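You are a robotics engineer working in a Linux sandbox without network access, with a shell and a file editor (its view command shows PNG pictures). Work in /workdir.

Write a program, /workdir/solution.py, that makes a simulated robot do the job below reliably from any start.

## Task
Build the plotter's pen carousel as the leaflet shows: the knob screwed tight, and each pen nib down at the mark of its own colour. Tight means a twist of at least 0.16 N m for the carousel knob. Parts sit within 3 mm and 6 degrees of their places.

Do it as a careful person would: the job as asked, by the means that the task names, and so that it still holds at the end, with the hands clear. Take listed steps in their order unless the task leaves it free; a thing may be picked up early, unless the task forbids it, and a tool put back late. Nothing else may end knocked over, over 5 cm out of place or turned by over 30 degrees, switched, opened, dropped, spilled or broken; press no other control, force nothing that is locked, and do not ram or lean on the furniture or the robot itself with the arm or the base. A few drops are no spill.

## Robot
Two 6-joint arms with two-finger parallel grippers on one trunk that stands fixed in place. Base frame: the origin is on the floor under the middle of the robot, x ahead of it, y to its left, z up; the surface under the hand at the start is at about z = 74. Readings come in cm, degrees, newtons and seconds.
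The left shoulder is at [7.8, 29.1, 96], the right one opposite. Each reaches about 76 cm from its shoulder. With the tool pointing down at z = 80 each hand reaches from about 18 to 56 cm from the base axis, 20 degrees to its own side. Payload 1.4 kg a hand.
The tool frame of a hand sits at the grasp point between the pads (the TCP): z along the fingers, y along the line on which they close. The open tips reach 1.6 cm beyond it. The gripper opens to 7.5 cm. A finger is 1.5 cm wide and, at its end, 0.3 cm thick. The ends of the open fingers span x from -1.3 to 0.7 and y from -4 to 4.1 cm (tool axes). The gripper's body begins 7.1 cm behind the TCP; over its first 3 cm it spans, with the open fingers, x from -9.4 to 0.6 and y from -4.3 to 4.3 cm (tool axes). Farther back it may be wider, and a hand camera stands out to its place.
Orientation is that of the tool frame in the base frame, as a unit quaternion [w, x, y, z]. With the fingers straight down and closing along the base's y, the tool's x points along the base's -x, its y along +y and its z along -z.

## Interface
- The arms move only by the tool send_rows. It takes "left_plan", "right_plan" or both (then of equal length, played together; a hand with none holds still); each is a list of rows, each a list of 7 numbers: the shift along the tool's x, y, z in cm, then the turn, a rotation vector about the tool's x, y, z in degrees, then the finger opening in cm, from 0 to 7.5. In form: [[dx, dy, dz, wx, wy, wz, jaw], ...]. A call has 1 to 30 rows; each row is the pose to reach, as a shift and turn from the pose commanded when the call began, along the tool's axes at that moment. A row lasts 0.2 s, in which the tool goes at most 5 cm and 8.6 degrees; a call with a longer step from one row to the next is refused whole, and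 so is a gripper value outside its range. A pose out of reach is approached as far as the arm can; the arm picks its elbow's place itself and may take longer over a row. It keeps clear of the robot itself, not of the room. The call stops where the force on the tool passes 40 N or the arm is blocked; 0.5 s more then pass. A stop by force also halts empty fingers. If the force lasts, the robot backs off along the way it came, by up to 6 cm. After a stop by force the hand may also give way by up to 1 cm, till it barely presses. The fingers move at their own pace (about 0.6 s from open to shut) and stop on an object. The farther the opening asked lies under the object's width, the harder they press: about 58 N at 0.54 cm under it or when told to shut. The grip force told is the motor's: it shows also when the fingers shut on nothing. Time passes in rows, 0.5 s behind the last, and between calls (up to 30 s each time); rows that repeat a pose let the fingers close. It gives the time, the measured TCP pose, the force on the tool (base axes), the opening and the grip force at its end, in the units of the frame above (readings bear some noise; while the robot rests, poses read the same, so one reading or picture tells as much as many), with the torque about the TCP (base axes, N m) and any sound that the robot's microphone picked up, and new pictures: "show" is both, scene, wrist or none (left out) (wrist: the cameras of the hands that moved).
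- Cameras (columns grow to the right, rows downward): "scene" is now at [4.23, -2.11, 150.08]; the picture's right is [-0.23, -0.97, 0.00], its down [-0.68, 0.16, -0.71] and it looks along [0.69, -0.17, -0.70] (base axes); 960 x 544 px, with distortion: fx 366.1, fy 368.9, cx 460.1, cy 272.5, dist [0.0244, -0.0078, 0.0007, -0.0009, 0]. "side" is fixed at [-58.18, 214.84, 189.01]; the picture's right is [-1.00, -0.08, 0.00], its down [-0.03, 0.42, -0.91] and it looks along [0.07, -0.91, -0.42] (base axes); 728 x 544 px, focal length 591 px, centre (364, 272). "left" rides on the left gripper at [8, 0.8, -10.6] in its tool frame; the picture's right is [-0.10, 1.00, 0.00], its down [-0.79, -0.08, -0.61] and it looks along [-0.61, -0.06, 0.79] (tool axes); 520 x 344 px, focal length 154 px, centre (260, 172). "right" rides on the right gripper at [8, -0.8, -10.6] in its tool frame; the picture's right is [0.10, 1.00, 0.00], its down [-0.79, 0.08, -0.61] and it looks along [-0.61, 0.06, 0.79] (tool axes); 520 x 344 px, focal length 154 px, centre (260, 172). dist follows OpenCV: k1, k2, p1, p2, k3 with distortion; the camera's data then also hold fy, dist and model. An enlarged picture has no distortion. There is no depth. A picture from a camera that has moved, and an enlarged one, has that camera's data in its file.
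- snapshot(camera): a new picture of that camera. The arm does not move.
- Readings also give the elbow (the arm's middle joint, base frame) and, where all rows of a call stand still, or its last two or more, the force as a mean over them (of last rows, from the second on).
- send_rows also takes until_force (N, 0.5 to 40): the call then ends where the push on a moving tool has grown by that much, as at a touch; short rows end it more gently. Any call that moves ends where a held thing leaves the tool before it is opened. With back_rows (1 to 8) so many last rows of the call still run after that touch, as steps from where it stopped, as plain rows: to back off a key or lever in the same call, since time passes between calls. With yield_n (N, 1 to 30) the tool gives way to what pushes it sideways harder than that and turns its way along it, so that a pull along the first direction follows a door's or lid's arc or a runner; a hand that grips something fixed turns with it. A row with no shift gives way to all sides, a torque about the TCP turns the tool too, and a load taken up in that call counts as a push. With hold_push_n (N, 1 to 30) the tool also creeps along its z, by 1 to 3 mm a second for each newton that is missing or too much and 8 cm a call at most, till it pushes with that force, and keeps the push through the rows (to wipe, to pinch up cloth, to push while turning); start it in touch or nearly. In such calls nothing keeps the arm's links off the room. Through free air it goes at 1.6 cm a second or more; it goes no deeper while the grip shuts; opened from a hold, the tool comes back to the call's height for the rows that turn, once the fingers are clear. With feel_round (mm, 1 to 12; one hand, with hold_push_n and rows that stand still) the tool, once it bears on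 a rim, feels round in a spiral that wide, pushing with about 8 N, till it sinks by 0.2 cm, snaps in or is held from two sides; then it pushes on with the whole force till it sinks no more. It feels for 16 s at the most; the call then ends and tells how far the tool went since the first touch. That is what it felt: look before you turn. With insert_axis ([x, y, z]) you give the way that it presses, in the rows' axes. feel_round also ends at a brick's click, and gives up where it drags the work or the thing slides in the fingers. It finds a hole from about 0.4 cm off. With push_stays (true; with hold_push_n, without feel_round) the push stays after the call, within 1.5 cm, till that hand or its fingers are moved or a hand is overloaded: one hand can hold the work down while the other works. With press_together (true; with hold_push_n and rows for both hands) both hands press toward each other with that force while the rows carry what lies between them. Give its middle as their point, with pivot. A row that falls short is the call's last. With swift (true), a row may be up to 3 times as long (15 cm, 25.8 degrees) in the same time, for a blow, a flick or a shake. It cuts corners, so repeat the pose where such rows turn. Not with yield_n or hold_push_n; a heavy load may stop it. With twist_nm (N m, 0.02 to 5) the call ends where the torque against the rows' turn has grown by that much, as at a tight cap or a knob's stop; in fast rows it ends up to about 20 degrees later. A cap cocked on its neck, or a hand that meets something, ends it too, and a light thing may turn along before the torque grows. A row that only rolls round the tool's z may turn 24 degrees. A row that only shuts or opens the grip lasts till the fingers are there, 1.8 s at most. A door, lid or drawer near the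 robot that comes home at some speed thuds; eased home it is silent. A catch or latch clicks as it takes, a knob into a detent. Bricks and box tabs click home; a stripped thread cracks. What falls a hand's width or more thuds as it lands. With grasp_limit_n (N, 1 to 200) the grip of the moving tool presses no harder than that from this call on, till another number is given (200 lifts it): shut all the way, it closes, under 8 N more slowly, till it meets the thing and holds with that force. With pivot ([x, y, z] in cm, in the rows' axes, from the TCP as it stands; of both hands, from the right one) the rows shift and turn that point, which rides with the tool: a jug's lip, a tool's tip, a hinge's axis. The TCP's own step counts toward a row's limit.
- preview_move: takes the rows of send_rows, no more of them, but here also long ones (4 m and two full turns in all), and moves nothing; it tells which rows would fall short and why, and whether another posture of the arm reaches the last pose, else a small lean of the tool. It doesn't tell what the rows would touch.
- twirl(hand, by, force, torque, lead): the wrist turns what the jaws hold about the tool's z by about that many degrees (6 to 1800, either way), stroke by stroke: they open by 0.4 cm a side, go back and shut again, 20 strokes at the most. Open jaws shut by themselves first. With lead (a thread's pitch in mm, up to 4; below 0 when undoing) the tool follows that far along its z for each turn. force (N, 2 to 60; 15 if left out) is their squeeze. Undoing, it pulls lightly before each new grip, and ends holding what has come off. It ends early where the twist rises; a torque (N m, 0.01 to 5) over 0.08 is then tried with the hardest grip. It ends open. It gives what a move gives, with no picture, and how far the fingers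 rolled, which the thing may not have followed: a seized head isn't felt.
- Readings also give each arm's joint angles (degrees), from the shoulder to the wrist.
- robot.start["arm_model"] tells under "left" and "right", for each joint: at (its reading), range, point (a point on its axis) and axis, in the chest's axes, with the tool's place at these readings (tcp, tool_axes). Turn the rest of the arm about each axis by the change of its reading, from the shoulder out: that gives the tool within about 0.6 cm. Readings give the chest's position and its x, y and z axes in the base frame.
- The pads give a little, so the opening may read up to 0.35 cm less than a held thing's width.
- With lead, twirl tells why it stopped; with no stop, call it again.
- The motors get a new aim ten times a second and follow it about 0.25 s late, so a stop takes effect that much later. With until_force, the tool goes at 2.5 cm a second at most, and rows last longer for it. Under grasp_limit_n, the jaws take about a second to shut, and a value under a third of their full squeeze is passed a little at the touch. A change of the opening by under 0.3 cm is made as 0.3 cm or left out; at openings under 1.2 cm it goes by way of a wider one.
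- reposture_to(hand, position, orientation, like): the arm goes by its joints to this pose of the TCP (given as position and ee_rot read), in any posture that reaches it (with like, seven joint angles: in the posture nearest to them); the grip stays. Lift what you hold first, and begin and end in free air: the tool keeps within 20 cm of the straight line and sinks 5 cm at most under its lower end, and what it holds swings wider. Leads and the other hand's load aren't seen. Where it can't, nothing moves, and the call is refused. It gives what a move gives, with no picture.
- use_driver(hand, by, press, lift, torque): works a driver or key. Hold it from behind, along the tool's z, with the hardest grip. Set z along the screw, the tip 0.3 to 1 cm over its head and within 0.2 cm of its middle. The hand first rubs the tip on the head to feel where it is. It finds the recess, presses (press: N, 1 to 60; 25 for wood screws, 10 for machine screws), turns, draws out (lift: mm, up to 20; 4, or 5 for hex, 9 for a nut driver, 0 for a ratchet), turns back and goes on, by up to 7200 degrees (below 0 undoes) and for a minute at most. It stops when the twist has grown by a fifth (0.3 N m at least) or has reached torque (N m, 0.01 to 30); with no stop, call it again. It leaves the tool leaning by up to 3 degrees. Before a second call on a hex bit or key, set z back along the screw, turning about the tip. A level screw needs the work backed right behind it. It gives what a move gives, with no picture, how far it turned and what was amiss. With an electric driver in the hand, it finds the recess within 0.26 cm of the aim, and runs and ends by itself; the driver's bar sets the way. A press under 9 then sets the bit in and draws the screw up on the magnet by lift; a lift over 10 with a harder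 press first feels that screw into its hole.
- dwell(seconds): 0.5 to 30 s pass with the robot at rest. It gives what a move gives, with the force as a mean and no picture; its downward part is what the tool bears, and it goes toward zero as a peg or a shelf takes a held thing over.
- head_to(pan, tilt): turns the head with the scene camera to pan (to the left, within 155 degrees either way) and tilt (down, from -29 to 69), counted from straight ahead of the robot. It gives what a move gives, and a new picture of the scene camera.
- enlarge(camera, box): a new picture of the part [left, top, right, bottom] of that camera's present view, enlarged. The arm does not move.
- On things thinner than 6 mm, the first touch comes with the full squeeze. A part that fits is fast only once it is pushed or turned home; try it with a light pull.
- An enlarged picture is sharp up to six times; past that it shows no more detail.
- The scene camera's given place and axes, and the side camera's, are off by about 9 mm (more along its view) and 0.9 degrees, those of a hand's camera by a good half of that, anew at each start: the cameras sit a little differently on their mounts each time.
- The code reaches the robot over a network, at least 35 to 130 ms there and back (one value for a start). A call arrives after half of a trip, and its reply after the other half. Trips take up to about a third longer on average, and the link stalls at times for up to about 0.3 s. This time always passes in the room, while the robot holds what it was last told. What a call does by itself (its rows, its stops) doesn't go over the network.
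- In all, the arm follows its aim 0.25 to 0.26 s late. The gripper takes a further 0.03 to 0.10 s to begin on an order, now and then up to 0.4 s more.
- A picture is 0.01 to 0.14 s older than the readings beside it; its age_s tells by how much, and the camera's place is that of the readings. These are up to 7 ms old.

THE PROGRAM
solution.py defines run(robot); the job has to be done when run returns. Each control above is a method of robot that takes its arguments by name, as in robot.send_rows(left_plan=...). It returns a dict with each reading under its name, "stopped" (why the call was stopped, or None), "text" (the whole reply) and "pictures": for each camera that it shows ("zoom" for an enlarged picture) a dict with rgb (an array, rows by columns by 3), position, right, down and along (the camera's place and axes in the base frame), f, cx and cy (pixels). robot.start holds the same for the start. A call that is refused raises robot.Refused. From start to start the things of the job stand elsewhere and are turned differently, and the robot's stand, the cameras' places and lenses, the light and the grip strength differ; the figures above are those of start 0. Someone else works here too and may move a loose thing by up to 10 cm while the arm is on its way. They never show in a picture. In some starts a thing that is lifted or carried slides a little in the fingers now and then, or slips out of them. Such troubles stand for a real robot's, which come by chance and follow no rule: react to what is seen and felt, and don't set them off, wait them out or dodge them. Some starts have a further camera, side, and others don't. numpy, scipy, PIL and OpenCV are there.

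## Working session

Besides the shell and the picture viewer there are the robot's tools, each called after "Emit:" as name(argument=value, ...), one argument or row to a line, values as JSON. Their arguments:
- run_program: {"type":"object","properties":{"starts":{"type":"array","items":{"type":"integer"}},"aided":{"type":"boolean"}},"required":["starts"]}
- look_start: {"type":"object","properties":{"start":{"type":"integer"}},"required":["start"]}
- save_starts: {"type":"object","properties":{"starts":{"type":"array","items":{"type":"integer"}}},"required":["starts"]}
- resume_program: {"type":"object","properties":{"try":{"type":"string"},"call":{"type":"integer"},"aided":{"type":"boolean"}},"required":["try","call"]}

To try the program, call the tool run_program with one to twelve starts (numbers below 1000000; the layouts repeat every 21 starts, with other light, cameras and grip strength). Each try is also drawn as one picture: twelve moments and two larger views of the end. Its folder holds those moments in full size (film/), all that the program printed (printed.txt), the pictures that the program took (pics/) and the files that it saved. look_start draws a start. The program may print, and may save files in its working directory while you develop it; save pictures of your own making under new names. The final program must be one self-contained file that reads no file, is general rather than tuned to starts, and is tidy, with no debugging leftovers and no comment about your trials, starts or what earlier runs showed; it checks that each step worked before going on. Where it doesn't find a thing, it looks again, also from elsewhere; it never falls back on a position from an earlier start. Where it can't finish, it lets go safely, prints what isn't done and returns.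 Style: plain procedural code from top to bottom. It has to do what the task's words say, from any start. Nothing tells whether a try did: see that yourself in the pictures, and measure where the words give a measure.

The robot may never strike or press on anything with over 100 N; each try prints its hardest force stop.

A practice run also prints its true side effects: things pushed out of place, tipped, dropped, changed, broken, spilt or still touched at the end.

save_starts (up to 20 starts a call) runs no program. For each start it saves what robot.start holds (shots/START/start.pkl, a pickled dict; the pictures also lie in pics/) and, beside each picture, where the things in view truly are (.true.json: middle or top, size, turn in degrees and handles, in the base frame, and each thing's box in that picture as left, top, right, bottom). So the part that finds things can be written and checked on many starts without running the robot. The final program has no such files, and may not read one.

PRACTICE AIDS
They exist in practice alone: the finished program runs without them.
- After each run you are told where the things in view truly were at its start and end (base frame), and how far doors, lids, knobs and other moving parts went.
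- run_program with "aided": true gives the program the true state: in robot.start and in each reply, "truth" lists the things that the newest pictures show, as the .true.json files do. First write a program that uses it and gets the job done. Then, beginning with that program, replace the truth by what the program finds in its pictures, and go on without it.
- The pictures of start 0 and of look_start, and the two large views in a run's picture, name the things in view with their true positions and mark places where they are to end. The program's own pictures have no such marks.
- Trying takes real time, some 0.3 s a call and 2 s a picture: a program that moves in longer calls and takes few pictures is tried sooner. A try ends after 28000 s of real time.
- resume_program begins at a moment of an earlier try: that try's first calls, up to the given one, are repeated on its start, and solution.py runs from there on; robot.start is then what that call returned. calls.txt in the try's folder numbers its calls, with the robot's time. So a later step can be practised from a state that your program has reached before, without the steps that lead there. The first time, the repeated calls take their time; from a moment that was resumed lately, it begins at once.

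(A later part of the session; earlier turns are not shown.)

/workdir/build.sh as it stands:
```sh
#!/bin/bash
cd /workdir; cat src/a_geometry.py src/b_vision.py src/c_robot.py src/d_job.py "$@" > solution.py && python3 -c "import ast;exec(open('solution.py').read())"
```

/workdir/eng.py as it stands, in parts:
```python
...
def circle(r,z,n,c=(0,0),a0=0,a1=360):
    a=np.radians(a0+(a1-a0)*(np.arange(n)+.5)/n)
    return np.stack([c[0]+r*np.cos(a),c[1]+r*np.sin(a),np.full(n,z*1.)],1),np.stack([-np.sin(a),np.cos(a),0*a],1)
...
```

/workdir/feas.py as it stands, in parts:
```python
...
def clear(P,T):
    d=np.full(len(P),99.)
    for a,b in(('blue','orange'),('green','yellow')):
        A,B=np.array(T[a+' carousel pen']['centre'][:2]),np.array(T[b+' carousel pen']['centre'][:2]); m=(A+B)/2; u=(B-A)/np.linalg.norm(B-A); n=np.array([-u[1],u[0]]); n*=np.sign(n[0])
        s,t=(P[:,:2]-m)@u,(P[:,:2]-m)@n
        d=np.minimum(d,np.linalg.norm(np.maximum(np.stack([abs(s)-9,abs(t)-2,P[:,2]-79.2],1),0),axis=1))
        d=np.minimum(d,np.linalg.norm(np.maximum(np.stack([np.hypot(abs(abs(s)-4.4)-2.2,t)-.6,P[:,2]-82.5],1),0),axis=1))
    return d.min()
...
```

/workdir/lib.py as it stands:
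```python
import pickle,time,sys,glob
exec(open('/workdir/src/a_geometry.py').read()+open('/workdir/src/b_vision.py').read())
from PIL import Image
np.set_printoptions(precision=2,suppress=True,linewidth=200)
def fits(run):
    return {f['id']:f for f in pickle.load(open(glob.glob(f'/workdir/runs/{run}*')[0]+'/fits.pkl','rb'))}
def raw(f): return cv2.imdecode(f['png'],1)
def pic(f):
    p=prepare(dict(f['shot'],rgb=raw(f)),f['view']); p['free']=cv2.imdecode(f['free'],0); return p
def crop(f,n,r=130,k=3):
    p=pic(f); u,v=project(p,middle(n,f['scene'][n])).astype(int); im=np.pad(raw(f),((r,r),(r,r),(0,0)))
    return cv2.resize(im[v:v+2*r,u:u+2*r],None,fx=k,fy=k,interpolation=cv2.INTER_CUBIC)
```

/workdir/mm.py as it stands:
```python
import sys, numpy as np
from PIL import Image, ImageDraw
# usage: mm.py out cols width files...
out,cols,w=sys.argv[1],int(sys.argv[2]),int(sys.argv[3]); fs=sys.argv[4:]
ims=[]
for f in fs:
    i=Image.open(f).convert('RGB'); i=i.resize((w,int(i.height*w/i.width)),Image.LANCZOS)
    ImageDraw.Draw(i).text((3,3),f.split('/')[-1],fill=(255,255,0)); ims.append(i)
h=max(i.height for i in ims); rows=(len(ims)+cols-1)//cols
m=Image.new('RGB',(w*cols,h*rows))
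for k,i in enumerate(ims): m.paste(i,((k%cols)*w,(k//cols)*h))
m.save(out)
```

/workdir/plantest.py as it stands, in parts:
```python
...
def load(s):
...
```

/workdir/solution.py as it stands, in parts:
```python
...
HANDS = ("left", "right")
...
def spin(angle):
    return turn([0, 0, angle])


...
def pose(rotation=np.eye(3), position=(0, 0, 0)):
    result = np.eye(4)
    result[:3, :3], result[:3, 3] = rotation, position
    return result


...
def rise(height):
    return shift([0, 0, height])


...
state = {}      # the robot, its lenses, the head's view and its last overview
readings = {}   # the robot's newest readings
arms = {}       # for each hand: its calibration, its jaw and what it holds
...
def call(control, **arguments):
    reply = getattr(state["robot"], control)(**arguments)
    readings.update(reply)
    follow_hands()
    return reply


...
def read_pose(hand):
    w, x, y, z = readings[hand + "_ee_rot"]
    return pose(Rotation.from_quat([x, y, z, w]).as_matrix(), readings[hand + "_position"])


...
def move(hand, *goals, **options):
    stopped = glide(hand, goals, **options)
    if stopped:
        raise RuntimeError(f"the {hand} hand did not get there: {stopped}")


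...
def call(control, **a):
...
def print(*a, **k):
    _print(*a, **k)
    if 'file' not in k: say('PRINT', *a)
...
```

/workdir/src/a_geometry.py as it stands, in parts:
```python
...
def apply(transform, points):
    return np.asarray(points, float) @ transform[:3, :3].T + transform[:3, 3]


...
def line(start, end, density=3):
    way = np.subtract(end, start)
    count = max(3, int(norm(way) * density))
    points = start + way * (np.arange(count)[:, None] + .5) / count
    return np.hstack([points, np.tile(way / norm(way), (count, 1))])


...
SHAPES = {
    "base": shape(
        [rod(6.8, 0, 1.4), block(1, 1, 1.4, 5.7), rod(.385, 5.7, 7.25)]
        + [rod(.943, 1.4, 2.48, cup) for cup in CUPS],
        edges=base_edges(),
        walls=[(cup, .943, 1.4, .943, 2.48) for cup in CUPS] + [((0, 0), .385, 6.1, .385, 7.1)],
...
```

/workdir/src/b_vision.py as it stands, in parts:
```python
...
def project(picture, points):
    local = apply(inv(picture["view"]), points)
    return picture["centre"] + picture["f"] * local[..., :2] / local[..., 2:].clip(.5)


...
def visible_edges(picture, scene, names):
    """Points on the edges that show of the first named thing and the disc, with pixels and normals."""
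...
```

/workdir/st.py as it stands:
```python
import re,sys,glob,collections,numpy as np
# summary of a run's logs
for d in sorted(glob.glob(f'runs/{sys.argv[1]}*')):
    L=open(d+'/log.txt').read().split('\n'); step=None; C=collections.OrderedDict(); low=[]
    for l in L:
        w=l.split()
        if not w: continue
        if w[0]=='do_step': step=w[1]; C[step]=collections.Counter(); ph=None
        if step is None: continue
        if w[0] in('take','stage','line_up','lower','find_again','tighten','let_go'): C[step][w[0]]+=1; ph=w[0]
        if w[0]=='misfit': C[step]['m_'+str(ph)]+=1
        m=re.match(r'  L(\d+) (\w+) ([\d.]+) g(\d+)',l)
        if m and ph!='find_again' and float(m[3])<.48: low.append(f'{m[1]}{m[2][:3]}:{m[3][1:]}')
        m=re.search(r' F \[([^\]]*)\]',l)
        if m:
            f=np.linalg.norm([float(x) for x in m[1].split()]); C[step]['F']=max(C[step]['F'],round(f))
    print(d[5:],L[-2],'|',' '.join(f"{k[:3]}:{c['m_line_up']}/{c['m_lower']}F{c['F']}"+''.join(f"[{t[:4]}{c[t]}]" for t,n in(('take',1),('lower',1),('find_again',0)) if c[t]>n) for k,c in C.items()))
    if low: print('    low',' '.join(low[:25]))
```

```bash
cd /workdir && python3 st.py 014 | cut -c1-330; W=170 ./lg 014_start10 '^do_step knob' 60 | grep -v TEXT
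```

```text
014_start1 clock 901.8 real 933 cpu 95 | bas:0/0F12 tub:1/2F7 dis:2/2F5 kno:2/1F5[take2] red:2/3F5 bla:3/3F3 yel:2/3F3 ora:1/3F2 blu:4/3F4 gre:4/3F4 pin:1/3F2 pur:1/3F4
    low 35tub:.13 232pur:.46
014_start10 clock 485.8 real 485 cpu 76 | bas:0/0F12 tub:2/3F6[take2] dis:1/2F6 kno:0/0F3[take7][find5]
    low 51bas:.38 62kno:.08
014_start11 clock 948.9 real 993 cpu 120 | bas:0/0F12 tub:1/3F4 dis:1/2F4 kno:1/1F5[take4] red:3/3F5 bla:2/3F3 yel:2/3F4 ora:3/3F3 blu:4/3F6 gre:4/3F4 pin:1/3F4 pur:3/3F6
    low 130bas:.30
014_start13 clock 456.0 real 485 cpu 93 | bas:0/0F12[take2][find1] tub:0/0F6[take6][find5]
    low 36tub:.21 37tub:.38 53tub:.28 55tub:.44 69tub:.27 70tub:.45 85tub:.25 86tub:.42 102tub:.28 103tub:.43 119tub:.28 120tub:.43
014_start14 clock 876.1 real 963 cpu 110 | bas:0/0F12 tub:2/3F7 dis:1/2F5 kno:4/1F4[take2] red:1/3F4[find1] bla:1/3F3 yel:2/3F3 ora:4/3F5 blu:1/3F3 gre:3/3F5 pin:1/3F6 pur:3/3F5
    low 120bas:.28
014_start15 clock 993.5 real 1049 cpu 137 | bas:0/0F12 tub:1/3F2[take2][find1] dis:1/2F5 kno:2/1F4[take2] red:2/3F4 bla:3/3F5 yel:4/3F5 ora:1/3F2 blu:1/3F6 gre:5/3F4 pin:1/3F5 pur:2/3F4
    low 29tub:.01 30tub:.04 159yel:.47
014_start17 clock 906.3 real 974 cpu 103 | bas:0/0F11 tub:5/3F4 dis:2/2F5 kno:3/1F3[take2] red:6/3F3 bla:1/3F4 yel:3/3F2 ora:3/3F2 blu:3/3F2 gre:6/3F3 pin:2/3F3[find1] pur:1/3F2
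    low 34tub:.47 41tub:.45 64kno:.19 69kno:.47 136bas:.32
014_start18 clock 942.7 real 979 cpu 96 | bas:0/0F13[take3][find2] tub:1/3F5 dis:3/2F3 kno:5/1F4[take2] red:1/3F4 bla:1/3F3 yel:1/3F5 ora:3/3F3 blu:5/3F2 gre:3/3F4 pin:3/3F5 pur:2/3F4
014_start19 clock 323.2 real 385 cpu 57 | bas:0/0F13 tub:2/3F2 dis:0/0F3[take2][find5]
    low 44dis:.13 45dis:.07 51dis:.28 53dis:.30 55dis:.46 56dis:.42 57dis:.44 58dis:.18 59dis:.44 61dis:.08 62dis:.12 83dis:.05 84dis:.10
014_start20 clock 886.0 real 960 cpu 125 | bas:0/0F12 tub:6/3F5 dis:1/2F5 kno:2/1F6[take2] red:1/3F6 bla:5/3F6 yel:2/3F3 ora:2/3F4 blu:1/3F8 gre:1/3F5 pin:2/3F3 pur:3/3F3
    low 33tub:.44
014_start6 clock 896.9 real 935 cpu 103 | bas:0/0F15[take2][find1] tub:2/3F5[take2] dis:1/2F5 kno:3/1F2[take2] red:1/3F3 bla:2/3F3 yel:1/3F3 ora:2/3F2 blu:2/3F3 gre:2/3F4 pin:1/3F2 pur:1/3F5
    low 18bas:.16 19bas:.15 31tub:.17 104red:.47
014_start7 clock 927.6 real 953 cpu 106 | bas:0/0F12 tub:4/3F4 dis:1/2F6[take2][find1] kno:1/1F4[take2] red:1/3F5 bla:3/3F4 yel:3/3F4 ora:1/3F5 blu:1/3F4 gre:1/3F5 pin:2/3F3 pur:1/3F4
    low 51dis:.13 52dis:.19
do_step knob
insert knob
take knob
plan_grasp knob
 -> right True pitch 25 heading 32 outward -10 lean 25 room 2.8
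 #128 182s l [34.8 -3.8 85.2] n2 d[-0. 0. 1.5] err[0.06 -0.07 0.01] 0.0 F [0. -1. -0.] Tz 0.0 jaw 4.96 0 
 #129 189s l [21.9 54. 100.1] n29 d[-12.84 57.83 14.83] err[-0.08 -0.04 0.15] 0.4 F [0. 1. 1.] Tz 0.0 jaw 4.96 0 
 #130 193s r [59.6 -39.6 83.2] n19 d[37.76 14.42 -16.91] err[-0.01 -0.05 0.1] 0.2 F [1. -0. 1.] Tz 0.02 jaw 7.48 0 
 L62 knob 0.08 g21 at [63.48 -38.84 76.39] moved [3.54 0.48 0.78] [1. 0. 0.7] tilt 1.0 y-41.0 t0
 L63 knob 0.66 g273 at [55.25 -36.44 76.21] moved [-4.7 2.89 0.6] [2. 1.5 4.2] tilt 2.5 y-41.0 t0
 #133 202s r [54.9 -36.7 80.3] n4 d[-4.66 2.89 -2.7] err[-0.06 0.02 -0.2] 0.5 F [1. -0. -1.] Tz 0.01 jaw 5.69 0 {'until_force': 20} 
 #134 203s r [55. -36.7 80.4] n2 d[0.06 -0.02 0.2] err[-0. 0.03 -0.09] 0.1 F [2. 0. 0.] Tz -0.01 jaw 5.69 0 {'until_force': 20} 
 L64 knob 0.56 g3 at [54.71 -36.4 75.72] moved [-0.54 0.04 -0.49] [0.8 0. -1.] tilt 3.2 y-41.0 t0
 #136 204s r [54.5 -36.7 80.1] n2 d[-0.53 -0.01 -0.6] err[0.08 0. 0.26] 0.2 F [-2. -0. 0.] Tz -0.02 jaw 5.69 0 
 #137 205s r [54.4 -36.7 79.8] n2 d[-0.08 -0. -0.26] err[-0.03 -0.02 -0.01] 0.2 F [0. -0. 2.] Tz 0.03 jaw 5.69 0 
 #138 207s r [54.3 -36.7 77.3] n2 d[0.03 0.02 -2.59] err[-0.13 -0.01 0.05] 0.1 F [0. -1. 0.] Tz 0.02 jaw 5.69 0 {'until_force': 20} 
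 #139 210s r [54.4 -36.6 77.2] n3 d[0. 0. 0.] err[0.1 0.03 -0.06] 0.2 F [-1. 0. 0.] Tz 0.01 jaw 2.95 31 {'grasp_limit_n': 30} 
 #140 211s r [54.3 -36.7 78.9] n3 d[0. 0. 2.] err[-0.11 -0.01 -0.32] 0.4 F [-0. 0. -1.] Tz 0.03 jaw 2.95 30 
 L65 knob 0.60 g9 at [54.5 -36.41 77.45] moved [-0.07 -0.04 0.05] [-0.5 -0.2 -2.2] tilt 2.9 y-44.0 t1
 -> grip point [0.03 0.02 0.81] lean 24.8 side 0.7
stage right
set_down right
 #142 214s r [54.3 -36.6 87.5] n4 d[0. 0. 8.75] err[-0.03 0.11 -0.11] 0.1 F [0. -1. -0.] Tz 0.01 jaw 2.95 30 
 #143 217s r [35.8 -25.1 78.7] n12 d[-18.56 11.48 -8.89] err[0.07 -0.03 0.09] 0.2 F [0. 0. 1.] Tz 0.0 jaw 2.95 30 
 L66 knob 0.62 g9 at [36.07 -25.03 77.3] moved [-0.01 -0.01 0.] [-0. 0. -0.2] tilt 0.1 y-66.0 t1
 #145 219s r [35.7 -25. 77.6] n2 d[-0.07 0.03 -1.1] err[-0. 0.05 -0.05] 0.2 F [1. -0. -0.] Tz 0.01 jaw 2.95 30 
 #146 221s r [35.8 -25.1 76.2] n7 d[0. -0.05 -1.75] err[0.09 -0.04 0.34] 0.3 F [1. -0. 1.] Tz -0.02 jaw 2.95 31 {'until_force': 8} stopped in row 7 (right hand): the forc
let_go right
 #147 222s r [35.8 -25.1 76.2] n3 d[0. 0. 0.] err[0. 0. 0.01] 0.0 F [1. 0. -0.] Tz 0.02 jaw 4.26 0 
 #148 224s r [35.8 -25.2 79.7] n4 d[0. 0. 3.5] err[0.02 -0.12 0.03] 0.1 F [-0. 1. -0.] Tz 0.0 jaw 4.26 0 
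take knob
plan_grasp knob
 -> right True pitch 0 heading 9 outward 9 lean 0 room 2.3
 #149 226s r [35.8 -25.2 81.2] n2 d[0. 0. 1.5] err[0.04 0.03 -0.06] 0.0 F [0. 1. 0.] Tz 0.03 jaw 4.26 0 
 #150 228s r [35.9 -25. 82.8] n6 d[0.15 0.2 1.64] err[-0.06 0.02 0.02] 0.2 F [-1. -0. -0.] Tz -0.01 jaw 7.46 0 
 L67 knob 0.64 g21 at [35.95 -24.96 75.73] moved [-0.05 0.04 0.53] [-0.2 1.4 0.9] tilt 1.4 y-66.0 t0
 #152 230s r [35.9 -24.8 80.2] n2 d[0.02 0.03 -2.69] err[-0.03 0.1 0.1] 0.3 F [-0. -1. 0.] Tz 0.04 jaw 5.69 0 {'until_force': 20} 
 L68 knob 0.62 g3 at [35.98 -24.95 75.69] moved [0.03 0.01 -0.04] [-0. -0.5 -0.1] tilt 1.0 y-66.0 t0
 #154 232s r [35.9 -25. 79.8] n2 d[0.06 -0.09 -0.34] err[-0.11 -0.02 -0.12] 0.1 F [1. 1. -1.] Tz 0.05 jaw 5.69 0 
 #155 233s r [36. -24.9 79.8] n2 d[0.11 0.02 0.12] err[0.06 0.05 -0.06] 0.2 F [-1. -0. 0.] Tz -0.02 jaw 5.69 0 
 #156 235s r [35.8 -25.1 79.] n2 d[-0.06 -0.05 -2.54] err[-0.14 -0.18 1.74] 0.9 F [-1. -0. 1.] Tz -0.02 jaw 5.69 0 {'until_force': 20} stopped in row 1 (right hand): the 
PRINT knob: the right hand did not get there: stopped in row 1 (right hand): the force on the tool changed by as much as was asked; the commanded pose now lies on the row
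find_again knob
 #157 236s l [21.8 54. 100.2] n3 d[0. 0. 0.] err[0. 0. 0.] 0.0 F [-1. -0. 0.] Tz 0.0 jaw 6.25 0 
 #158 238s r [36. -25.1 79.1] n3 d[0. 0. 0.] err[0.06 0.01 0.03] 0.1 F [-1. 0. 1.] Tz 0.0 jaw 6.97 0 
 #159 239s r [36.1 -25.1 81.8] n4 d[-0. -0. 3.] err[0.11 0.02 -0.25] 0.3 F [-1. -0. -0.] Tz -0.02 jaw 6.97 0 
survey
 #160 243s r [22.2 -54.2 99.8] n15 d[-14.06 -28.93 18.2] err[0.19 -0.17 -0.16] 0.8 F [0. -0. -0.] Tz -0.03 jaw 6.97 0 
search scene
 L69 base 0.09 g6 at [45.11 -28.35 76.02] moved [0.02 2.74 -2.1] [-2.8 -2.3 13.7] tilt 3.6 y-49.0 t0
 L70 base 0.65 g6 at [33.77 -3.76 79.05] moved [-1.83 -2.17 0.92] [0.2 -0.6 41.6] tilt 0.6 y-49.0 t0
view_carousel left
 #165 252s l [31.8 -0.6 89.1] n26 d[10. -54.75 -11.16] err[-0.04 0.08 0.08] 0.3 F [1. 1. 0.] Tz -0.03 jaw 7.46 0 
 L71 base 0.70 g7 at [34.66 -4.15 77.54] moved [0.31 -0.35 -0.21] [-1.8 1.4 -0.2] tilt 2.2 y-49.0 t0
 -> sag -0.47 head [-0.95 0.41] twist [-2.57 -4.19 1.41]
view_carousel right
 #167 259s l [22. 54. 99.9] n26 d[-9.75 54.65 10.81] err[0.04 -0.03 -0.08] 0.2 F [1. 0. 1.] Tz -0.02 jaw 7.46 0 
 #168 264s r [31.9 -6.6 89.] n22 d[9.81 47.7 -10.86] err[-0.13 -0.15 0.] 0.3 F [-1. -1. -0.] Tz 0.01 jaw 7.47 0 
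```

```bash
cd /workdir && grep -nE "L[0-9]+ (knob|tube|red|blue)|^do_step|^take|^stage" runs/014_start10/log.txt | sed -E 's/moved.*tilt/tilt/; s/  */ /g' | head -32; grep -m1 -n -B4 "L62 knob" runs/014_start10/log.txt >/dev/null; W=150 ./lg 014_start10 '^do_step tube' 22 '#|L[0-9]|->'; ls runs/014_start10/film
```

```text
7: L3 red 0.55 g2 at [ 48.43 -33.61 80.76] tilt 1.0 true [47.3, -34.7, 79.2] y-92.0 t0
11: L7 blue 0.57 g2 at [ 48.85 -29.43 80.22] tilt 0.6 true [47.4, -30.3, 79.2] y-92.0 t0
15: L11 knob 0.23 g46 at [ 20.09 -70.36 75.34] tilt 82.0 true [58.4, -39.9, 76.0] y-44.0 t0
16: L12 knob 0.61 g46 at [ 59.96 -38.73 77.5 ] tilt 0.7 true [58.4, -39.9, 76.0] y-44.0 t0
17: L13 tube 0.34 g41 at [ 64.09 -46.8 77.34] tilt 17.5 true [62.6, -47.8, 75.9] y-81.0 t17
18: L14 tube 0.64 polished at [ 64.16 -46.52 77.56] tilt 16.6 true [62.6, -47.8, 75.9] y-81.0 t17
19:do_step base
35:take base
60:do_step tube
62:take tube
67: L24 tube 0.59 g7 at [ 63.78 -46.97 75.26] tilt 18.8 true [62.6, -47.8, 75.9] y-81.0 t17
70: L25 tube 0.55 g1 at [ 63.75 -46.9 75.28] tilt 18.6 true [62.6, -47.8, 75.9] y-81.0 t17
71: L26 tube 0.58 polished at [ 63.75 -46.89 75.28] tilt 18.6 true [62.6, -47.8, 75.9] y-81.0 t17
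77: L27 tube 0.58 g3 at [ 63.57 -46.98 77.06] tilt 18.4 true [62.5, -47.7, 77.7] y-81.0 t17
78: L28 tube 0.60 polished at [ 63.57 -46.98 77.06] tilt 18.4 true [62.5, -47.7, 77.7] y-81.0 t17
80:stage right
84: L29 tube 0.59 g3 at [ 35.86 -25.03 77.36] tilt 0.3 true [35.4, -24.7, 78.6] y-77.0 t1
90:take tube
95: L30 tube 0.65 g7 at [ 35.7 -25.04 75.17] tilt 0.9 true [35.7, -24.6, 75.4] y-77.0 t0
97: L31 tube 0.71 g1 at [ 35.7 -25.03 75.18] tilt 0.8 true [35.7, -24.6, 75.4] y-77.0 t0
103: L32 tube 0.56 g3 at [ 35.68 -24.98 76.91] tilt 0.7 true [35.6, -24.6, 77.1] y-77.0 t0
108: L34 tube 0.65 g3 at [35.25 -6.24 84.37] tilt 0.4 true [34.7, -5.0, 84.4] y-48.0 t0
113: L36 tube 0.69 g1 at [35.18 -6.23 81.83] tilt 0.6 true [34.7, -5.1, 81.9] y-48.0 t1
117: L38 tube 0.69 g1 at [35.09 -6.26 81.64] tilt 0.3 true [34.5, -5.0, 81.7] y-48.0 t0
123: L40 tube 0.67 g1 at [35.09 -6.16 80.4 ] tilt 0.4 true [34.5, -4.9, 80.4] y-48.0 t0
127: L42 tube 0.67 g1 at [35.05 -6.26 78.51] tilt 0.1 true [34.5, -5.0, 78.5] y-48.0 t0
131: L44 tube 0.62 g1 at [35.18 -6.25 76.76] tilt 0.2 true [34.6, -5.0, 76.8] y-48.0 t0
137: L46 tube 0.72 g1 at [35.18 -6.24 76.77] tilt 0.2 true [34.6, -5.0, 76.8] y-48.0 t0
139:do_step disc
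141:take disc
192:do_step knob
194:take knob
 -> right True pitch 45 heading 5 outward -17 lean 50 room 3.3
 #38 65s r [34.7 -6. 85.9] n2 d[-0. -0. 3.] err[-0.15 0.04 0.03] 0.2 F [1. 0. -1.] Tz 0.01 jaw 3.29 0 
 #39 70s r [63.3 -48.1 83.7] n23 d[28.57 -41.79 -2.52] err[-0.01 -0.27 0.39] 0.4 F [1. -1. -0.] Tz -0.01 jaw 7.48 0 
 L24 tube 0.59 g7 at [63.78 -46.97 75.26] moved [-0.02 0.51 -0.96] [2. 0.8 -0.1] tilt 18.8 y-81.0 t17
 #41 74s r [63.2 -47.5 78.9] n3 d[-0.01 0.74 -4.56] err[-0.1 -0.14 -0.24] 0.4 F [0. 1. -1.] Tz -0.01 jaw 6.19 0 {'until_force': 20} 
 #42 75s r [63.3 -47.3 79.1] n2 d[0.1 0.14 0.24] err[0.01 0.05 -0.08] 0.3 F [2. -1. -0.] Tz -0.02 jaw 6.19 0 {'until_force': 20} 
 L25 tube 0.55 g1 at [63.75 -46.9 75.28] moved [-0.03 0.08 0.01] [-0.1 -0.1 -0.] tilt 18.6 y-81.0 t17
 L26 tube 0.58 polished at [63.75 -46.89 75.28] moved [-0.03 0.08 0.01] [-0.8 1. -3.8] tilt 18.6 y-81.0 t17
 #44 77s r [63.2 -47.2 79.] n2 d[-0.04 0.03 -0.11] err[0. 0.07 0.01] 0.4 F [2. -0. 0.] Tz -0.01 jaw 6.19 0 
 #45 79s r [63.2 -47.3 76.7] n2 d[-0. -0.07 -2.61] err[-0.06 -0.01 0.33] 0.1 F [0. 1. 0.] Tz -0.02 jaw 6.19 0 {'until_force': 20} 
 #46 80s r [63.2 -47.2 76.3] n2 d[0.06 0.01 -0.33] err[-0.03 0.05 -0.06] 0.3 F [-1. 0. 1.] Tz 0.0 jaw 6.19 0 {'until_force': 20} 
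 #47 82s r [63.2 -47.3 76.1] n3 d[0. 0. 0.] err[0.03 -0.04 -0.18] 0.5 F [0. -0. -0.] Tz -0.01 jaw 3.49 31 {'grasp_limit_n': 30} 
 #48 84s r [63.2 -47.3 77.9] n3 d[0. -0. 2.] err[-0.03 -0.01 -0.2] 0.2 F [0. -0. -2.] Tz 0.02 jaw 3.49 30 
 L27 tube 0.58 g3 at [63.57 -46.98 77.06] moved [-0.15 -0.01 -0.] [0. -0.6 -0.2] tilt 18.4 y-81.0 t17
 L28 tube 0.60 polished at [63.57 -46.98 77.06] moved [-0.15 -0.01 0.] [-0.6 0.5 -4.] tilt 18.4 y-81.0 t17
 -> grip point [-0.04 -0. 0.62] lean 50.0 side -0.2
 #50 87s r [62.7 -47. 87.1] n5 d[-0.48 0.14 9.] err[-0. 0.11 0.11] 0.1 F [4. -2. -1.] Tz 0.01 jaw 3.49 31 
 #51 92s r [35.4 -25.1 78.2] n18 d[-27.22 21.95 -8.79] err[-0.16 -0.03 -0.03] 0.4 F [1. -0. -0.] Tz -0.01 jaw 3.49 31 
 L29 tube 0.59 g3 at [35.86 -25.03 77.36] moved [0.02 0. -0.] [-0. -0.1 0.] tilt 0.3 y-77.0 t1
 #53 93s r [35.5 -25.1 77.2] n2 d[0.14 0.03 -0.96] err[0.05 -0.04 -0.04] 0.3 F [-0. -0. 0.] Tz -0.03 jaw 3.49 31 
 #54 95s r [35.6 -25. 75.5] n7 d[-0.05 0.04 -1.76] err[0.08 0.03 0.05] 0.2 F [-1. 0. 2.] Tz 0.0 jaw 3.49 30 {'until_force': 8} 
 #55 97s r [35.7 -25.1 75.5] n3 d[0. 0. 0.] err[0.14 -0.07 -0.04] 0.5 F [0. 2. 0.] Tz 0.01 jaw 4.79 0 
00_0s.png
01_21s.png
02_60s.png
03_82s.png
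04_108s.png
05_157s.png
06_202s.png
07_271s.png
08_319s.png
09_368s.png
10_464s.png
11_486s.png
```

```bash
cd /workdir && f=runs/014_start10/film; python3 mm.py pics/a.png 2 760 $f/03_82s.png $f/04_108s.png $f/05_157s.png $f/06_202s.png
```

```text
(no output)
```

View /workdir/pics/a.png

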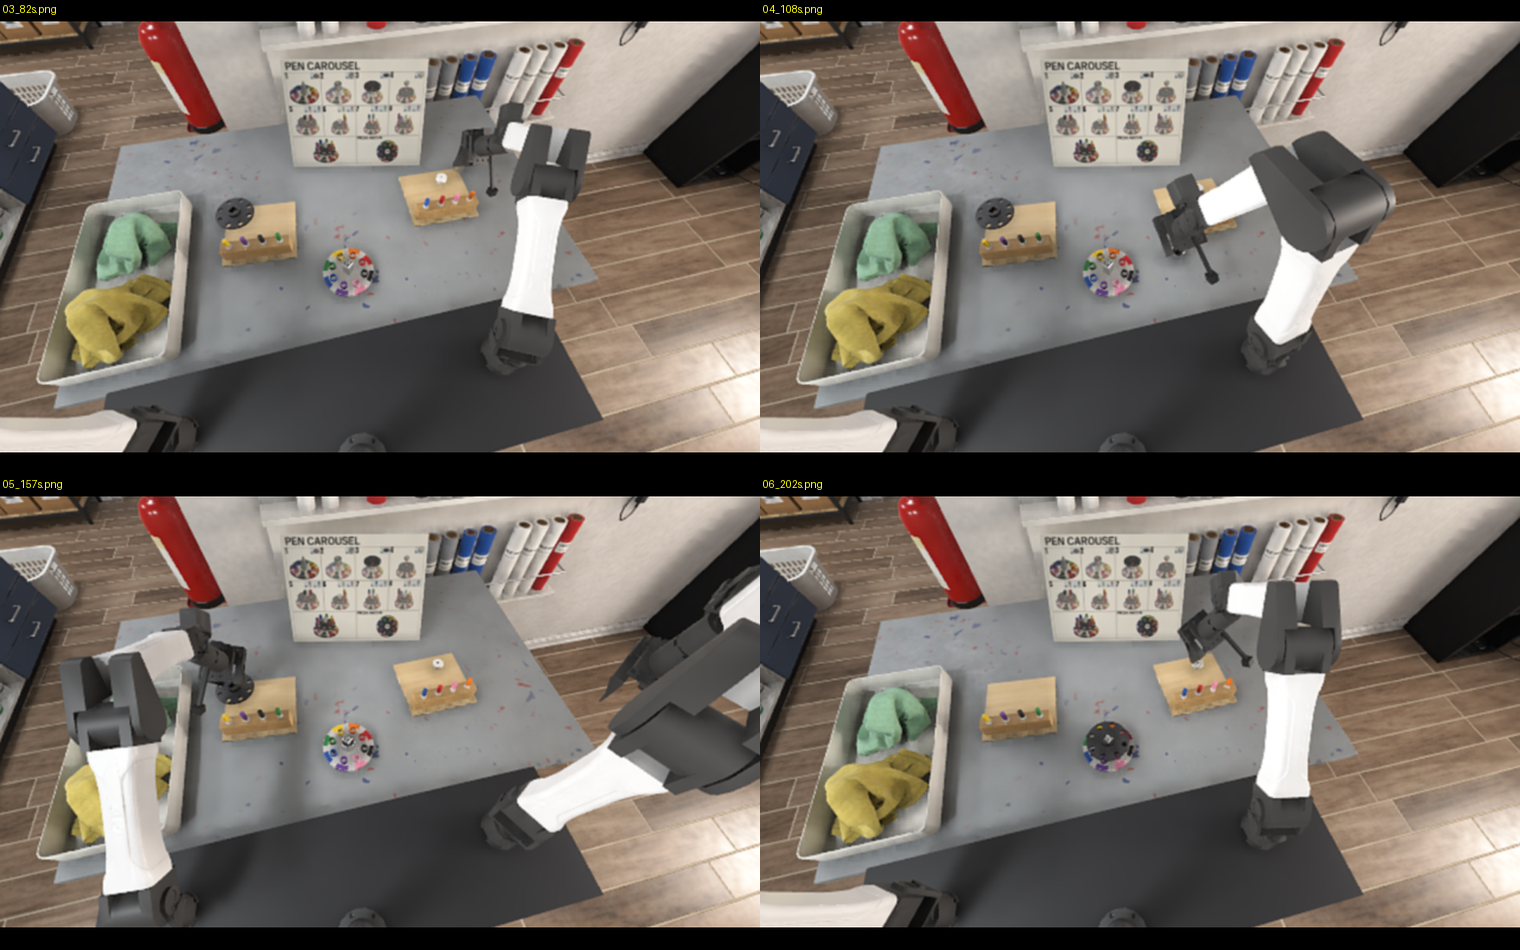

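```bash
cd /workdir && cat > ov.py <<'E'
# overlay the believed scene on hand-camera pictures: ov.py run ids...
from lib import *
F=fits(sys.argv[1]); out=[]
for i in map(int,sys.argv[2:]):
    f=F[i]; p=pic(f); im=raw(f).copy()
    for n,pl in f['scene'].items():
        if 'rack' in n:
            for s in SHAPES['rack']['solids']:
                e=np.vstack([line((s[0]+a*s[2],s[1]+b*s[3],s[5]),(s[0]+c*s[2],s[1]+d*s[3],s[5]),4) for a,b,c,d in((1,1,-1,1),(-1,1,-1,-1),(-1,-1,1,-1),(1,-1,1,1))])
                for u,v in project(p,apply(pl,e[:,:3])): cv2.circle(im,(int(np.clip(u,-9,999)),int(np.clip(v,-9,999))),1,(0,0,255),-1)
        else:
            for u,v in visible_edges(p,f['scene'],[n])[1]: cv2.circle(im,(int(u),int(v)),1,(0,255,0),-1)
    cv2.putText(im,str(i),(5,15),0,.5,(255,255,0)); out.append(im)
while len(out)%3: out.append(0*out[0])
Image.fromarray(np.vstack([np.hstack(out[k:k+3]) for k in range(0,len(out),3)])).save('pics/a.png')
E
python3 ov.py 014_start10 24 27 29 30 31 32; sed -n 48,56p runs/014_start10/calls.txt | cut -c1-200
```

```text
48 83.6 s send_rows
49 83.8 s enlarge
50 87.2 s send_rows
51 91.5 s send_rows
52 91.6 s enlarge
53 93.2 s send_rows
54 95.2 s send_rows
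55 96.6 s send_rows
56 98.0 s send_rows
```

View /workdir/pics/a.png

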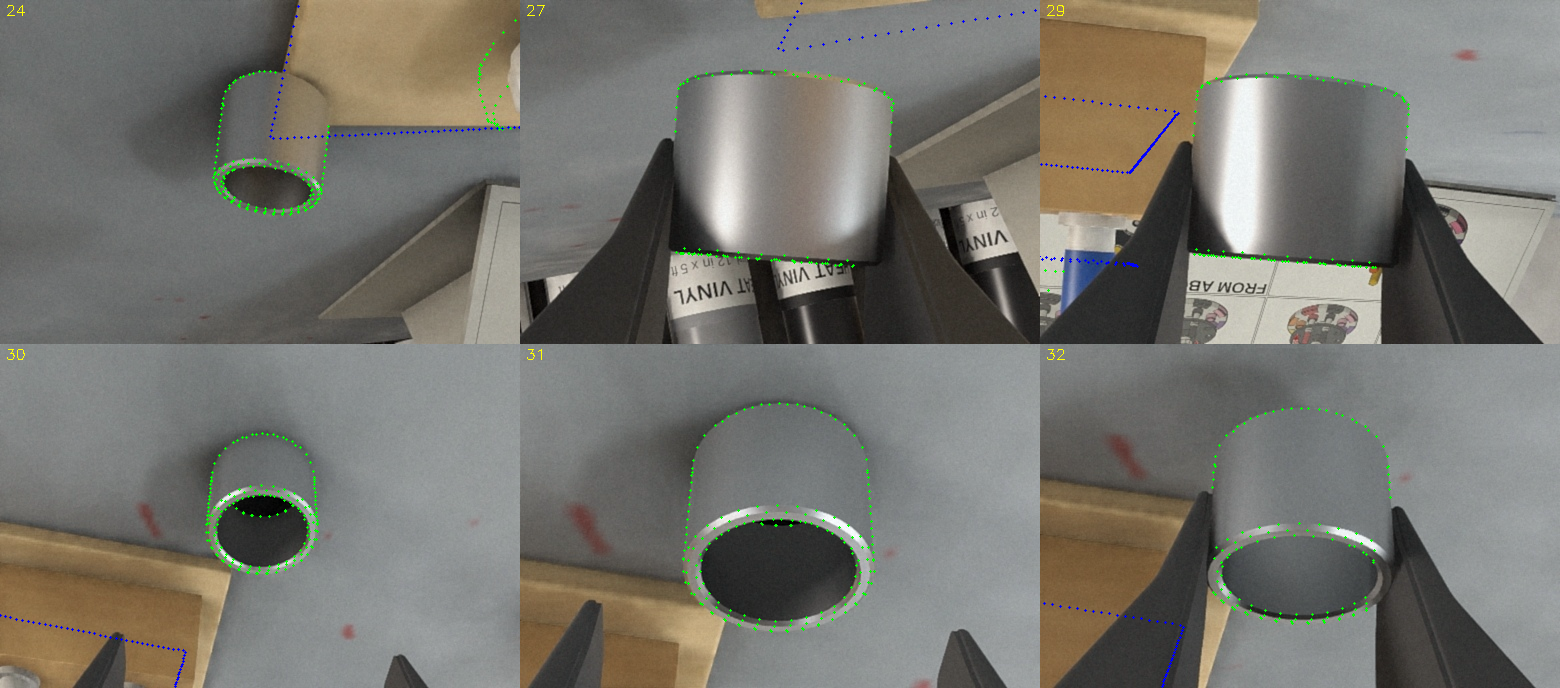

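```bash
cd /workdir && cat > src/x4.py <<'E'

def run(robot):
    for record in (readings, arms): record.clear()
    readings.update(robot.start); state.update(robot=robot)
    for hand in HANDS: arms[hand] = {"sag": 0.0, "twist": np.eye(3), "jaw": 0, "held": None}
    def board():
        r = call("snapshot", camera="scene")
        print([ (t['name'], t['centre'], t['foot_top_z']) for t in r['truth'] if t['name'] in ('carousel knob board', 'spacer tube')], read_pose('right')[:3, 3])
    board()
    start = read_pose('right'); H = LIFT
    if H: move('right', rise(H) @ start); start = read_pose('right')
    end = pose(spin(4) @ start[:3, :3], (35.4, -25.1, start[2, 3]))
    move('right', end)
    board()
E
./build.sh src/x4.py; sed -i 's/H = LIFT/H = 4/' solution.py
```

```text
(no output)
```

Emit:
resume_program(
  try="014_start10",
  call=50,
  aided=true,
)

```text
start 10: the program crashed; ended at 92 s after 3 calls; force stops 0; side effects: pc spacer is still touched; picture: runs/015_start10/film.png
truly, at the start (base frame, cm): carousel base middle [51.9, -7.4, 77.6], turned -92.0 degrees; spacer tube middle [62.6, -47.8, 75.9], turned -81.0 degrees; guide disc middle [60.2, 24.2, 75.7], turned -47.0 degrees; black carousel pen middle [45.8, 15.6, 79.2], turned -95.0 degrees; red carousel pen middle [47.3, -34.7, 79.2], turned -92.0 degrees; orange carousel pen middle [47.0, -43.5, 79.2], turned -92.0 degrees; yellow carousel pen middle [46.5, 24.3, 79.2], turned -95.0 degrees; green carousel pen middle [45.4, 11.2, 79.2], turned -95.0 degrees; blue carousel pen middle [47.4, -30.3, 79.2], turned -92.0 degrees; purple carousel pen middle [46.2, 20.0, 79.2], turned -95.0 degrees; pink carousel pen middle [47.1, -39.1, 79.2], turned -92.0 degrees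; carousel knob middle [58.4, -39.9, 76.0], turned -44.0 degrees; carousel disc board middle [52.4, 17.2, 76.6], turned -95.0 degrees; carousel knob board middle [53.6, -37.1, 76.6], turned -92.0 degrees; small yellow t-shirt middle [34.7, 50.8, 77.5], its own corners (two of the hem, then the upper outer ends) [[26.9, 50.1, 74.5], [34.1, 51.1, 74.5], [39.8, 40.7, 74.5], [29.3, 58.3, 74.5]], the middle of its top edge [43.2, 48.4, 74.9], 21% lying open; shirt tote middle [45.2, 49.5, 77.0], turned -90.0 degrees
truly, at the end (base frame, cm): carousel base middle [34.6, -5.0, 77.6], turned -49.0 degrees; spacer tube middle [32.4, -25.0, 85.2], turned -78.0 degrees; guide disc middle [60.2, 24.2, 75.7], turned -47.0 degrees; black carousel pen middle [45.8, 15.6, 79.2], turned -95.0 degrees; red carousel pen middle [47.3, -34.7, 79.2], turned -92.0 degrees; orange carousel pen middle [47.0, -43.5, 79.2], turned -92.0 degrees; yellow carousel pen middle [46.5, 24.3, 79.2], turned -95.0 degrees; green carousel pen middle [45.4, 11.2, 79.2], turned -95.0 degrees; blue carousel pen middle [47.4, -30.3, 79.2], turned -92.0 degrees; purple carousel pen middle [46.2, 20.0, 79.2], turned -95.0 degrees; pink carousel pen middle [47.1, -39.1, 79.2], turned -92.0 degrees; carousel knob middle [58.4, -39.9, 76.0], turned -44.0 degrees; carousel knob board middle [53.6, -37.1, 76.6], turned -92.0 degrees; small yellow t-shirt middle [34.7, 50.8, 77.5], its own corners (two of the hem, then the upper outer ends) [[26.9, 50.1, 74.5], [34.1, 51.1, 74.5], [39.8, 40.7, 74.5], [29.3, 58.3, 74.5]], the middle of its top edge [43.2, 48.4, 74.9], 21% lying open; shirt tote middle [45.2, 49.5, 77.0], turned -90.0 degrees; small green t-shirt middle [55.6, 50.2, 77.6], its own corners (two of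 the hem, then the upper outer ends) [[53.8, 49.4, 76.5], [55.9, 48.8, 74.5], [57.5, 56.3, 74.5], [58.0, 39.8, 75.2]], the middle of its top edge [61.8, 49.9, 74.5], 20% lying open
[('spacer tube', [61.7, -47.3, 86.5], [84.5, 88.6]), ('carousel knob board', [53.6, -37.1, 76.6], [74.0, 79.2])] [ 62.76 -47.02  86.67]
Traceback (most recent call last):
  File "solution.py", line 1444, in run
    move('right', end)
    ~~~~^^^^^^^^^^^^^^
  File "solution.py", line 743, in move
    raise RuntimeError(f"the {hand} hand did not get there: {stopped}")
RuntimeError: the right hand did not get there: stopped in row 14 (right hand): the arm was blocked; the commanded pose is now the measured one
```

```bash
cd /workdir && cat kin.py; cat runs/015_start10/calls.txt | tail -4; python3 - <<'E'
import pickle
s=pickle.load(open('shots/0/start.pkl','rb'))
for j in s['arm_model']['right']['joints'] if 'joints' in s['arm_model']['right'] else s['arm_model']['right'].items(): print(j)
E
```

```text
import numpy as np, pickle
from scipy.spatial.transform import Rotation as Rot
def rotv(v): return Rot.from_rotvec(v).as_matrix()
def fk(m,q):
    R=np.eye(3); t=np.zeros(3)
    for i in range(7):
        a=np.array(m['axis'][i]); 
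        if not a.any(): continue
        a=a/np.linalg.norm(a); p=np.array(m['point'][i])
        r=rotv(a*np.radians(q[i]-m['at'][i]))
        t=t+R@(p-r@p); R=R@r
    return R@np.array(m['tcp'])+t, R@np.array(m['tool_axes']).T
if __name__=='__main__':
    np.set_printoptions(precision=3,suppress=True)
    for s in (0,5,16):
      d=pickle.load(open(f'shots/{s}/start.pkl','rb'))
      for h in ('left','right'):
        m=d['arm_model'][h]
        q=[0,0,0,0,0,90,0]
        R=np.eye(3); t=np.zeros(3)
        print(s,h, m['at'], m['range'])
        for i in range(7):
            a=np.array(m['axis'][i]); 
            if not a.any(): continue
            p=np.array(m['point'][i])
            print('   ',i,R@p+t,R@a)
            r=rotv(a*np.radians(q[i]-m['at'][i]))
            t=t+R@(p-r@p); R=R@r
        print(*fk(m,q))

def Rz(a):
    c,s=np.cos(np.radians(a)),np.sin(np.radians(a)); return np.array([[c,-s,0],[s,c,0],[0,0,1.]])
def Ry(a):
    c,s=np.cos(np.radians(a)),np.sin(np.radians(a)); return np.array([[c,0,s],[0,1,0],[-s,0,c]])
def Rx(a):
    c,s=np.cos(np.radians(a)),np.sin(np.radians(a)); return np.array([[1,0,0],[0,c,-s],[0,s,c]])
def tool(psi,phi,lean=0):
    return Rz(psi)@Rx(lean)@Ry(180-phi)
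def ik(hand,p,R):
    sh=np.array([6,30. if hand=='left' else -30.,96])
    w=p-R@np.array([4.4,0,16.63])-sh
    yaw=np.degrees(np.arctan2(w[1],w[0]))
    L=Rz(-yaw)@R
    pitch=np.degrees(np.arctan2(L[0,2],L[2,2]))%360
    M=Ry(-pitch)@L
    j5=np.degrees(np.arctan2(-M[1,2],M[2,2]))
    N=Rx(-j5)@M
    j6=np.degrees(np.arctan2(N[1,0],N[0,0]))
    r=np.hypot(w[0],w[1])-2-7.4*np.sin(np.radians(pitch)); z=w[2]-7.4*np.cos(np.radians(pitch))
    d=np.hypot(r,z); a,b=26.4,25.22
    c=(d*d-a*a-b*b)/(2*a*b)
    e=np.degrees(np.arccos(np.clip(c,-1,1)))
    j2=np.degrees(np.arctan2(r,z)-np.arctan2(b*np.sin(np.radians(e)),a+b*np.cos(np.radians(e))))
    j3=e+13.76
    j4=pitch-j2-j3
    return np.array([yaw,j2,j3,j4,j5,j6]), a+b-d
def ok(hand,p,R,m=3,ms=0.7):
    q,slack=ik(hand,p,R)
    return slack>ms and q[2]<175-m and abs(q[3])<88-m and abs(q[4])<88-m and abs(q[5])<118-m and -88<q[1]<118
50 87.2 s send_rows
51 87.3 s snapshot
52 88.4 s send_rows
53 92.3 s send_rows
('at', [-24.6, 5.12, 0.0, 102.02, 72.57, 90.54, -24.34])
('range', [[-148.0, 173.0], [-88.0, 118.0], [0.0, 0.0], [2.0, 175.0], [-88.0, 88.0], [2.0, 178.0], [-118.0, 118.0]])
('point', [[6.0, -30.0, -4.09], [7.82, -30.83, 0.0], [7.82, -30.83, 0.0], [9.96, -31.81, 26.29], [32.85, -42.29, 24.81], [36.48, -43.96, 17.43], [32.89, -42.35, 13.88]])
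('axis', [[0.0, 0.0, 1.0], [0.4163, 0.9092, 0.0], [0.0, 0.0, 0.0], [0.4163, 0.9092, 0.0], [0.4163, 0.9092, 0.0], [-0.9092, 0.4163, -0.0051], [0.0007, -0.0107, -0.9999]])
('slides', [False, False, False, False, False, False, False])
('tcp', [28.5, -42.47, 0.78])
('tool_axes', [[-1.0, 0.0047, -0.0007], [0.0047, 0.9999, -0.0107], [0.0007, -0.0107, -0.9999]])
```

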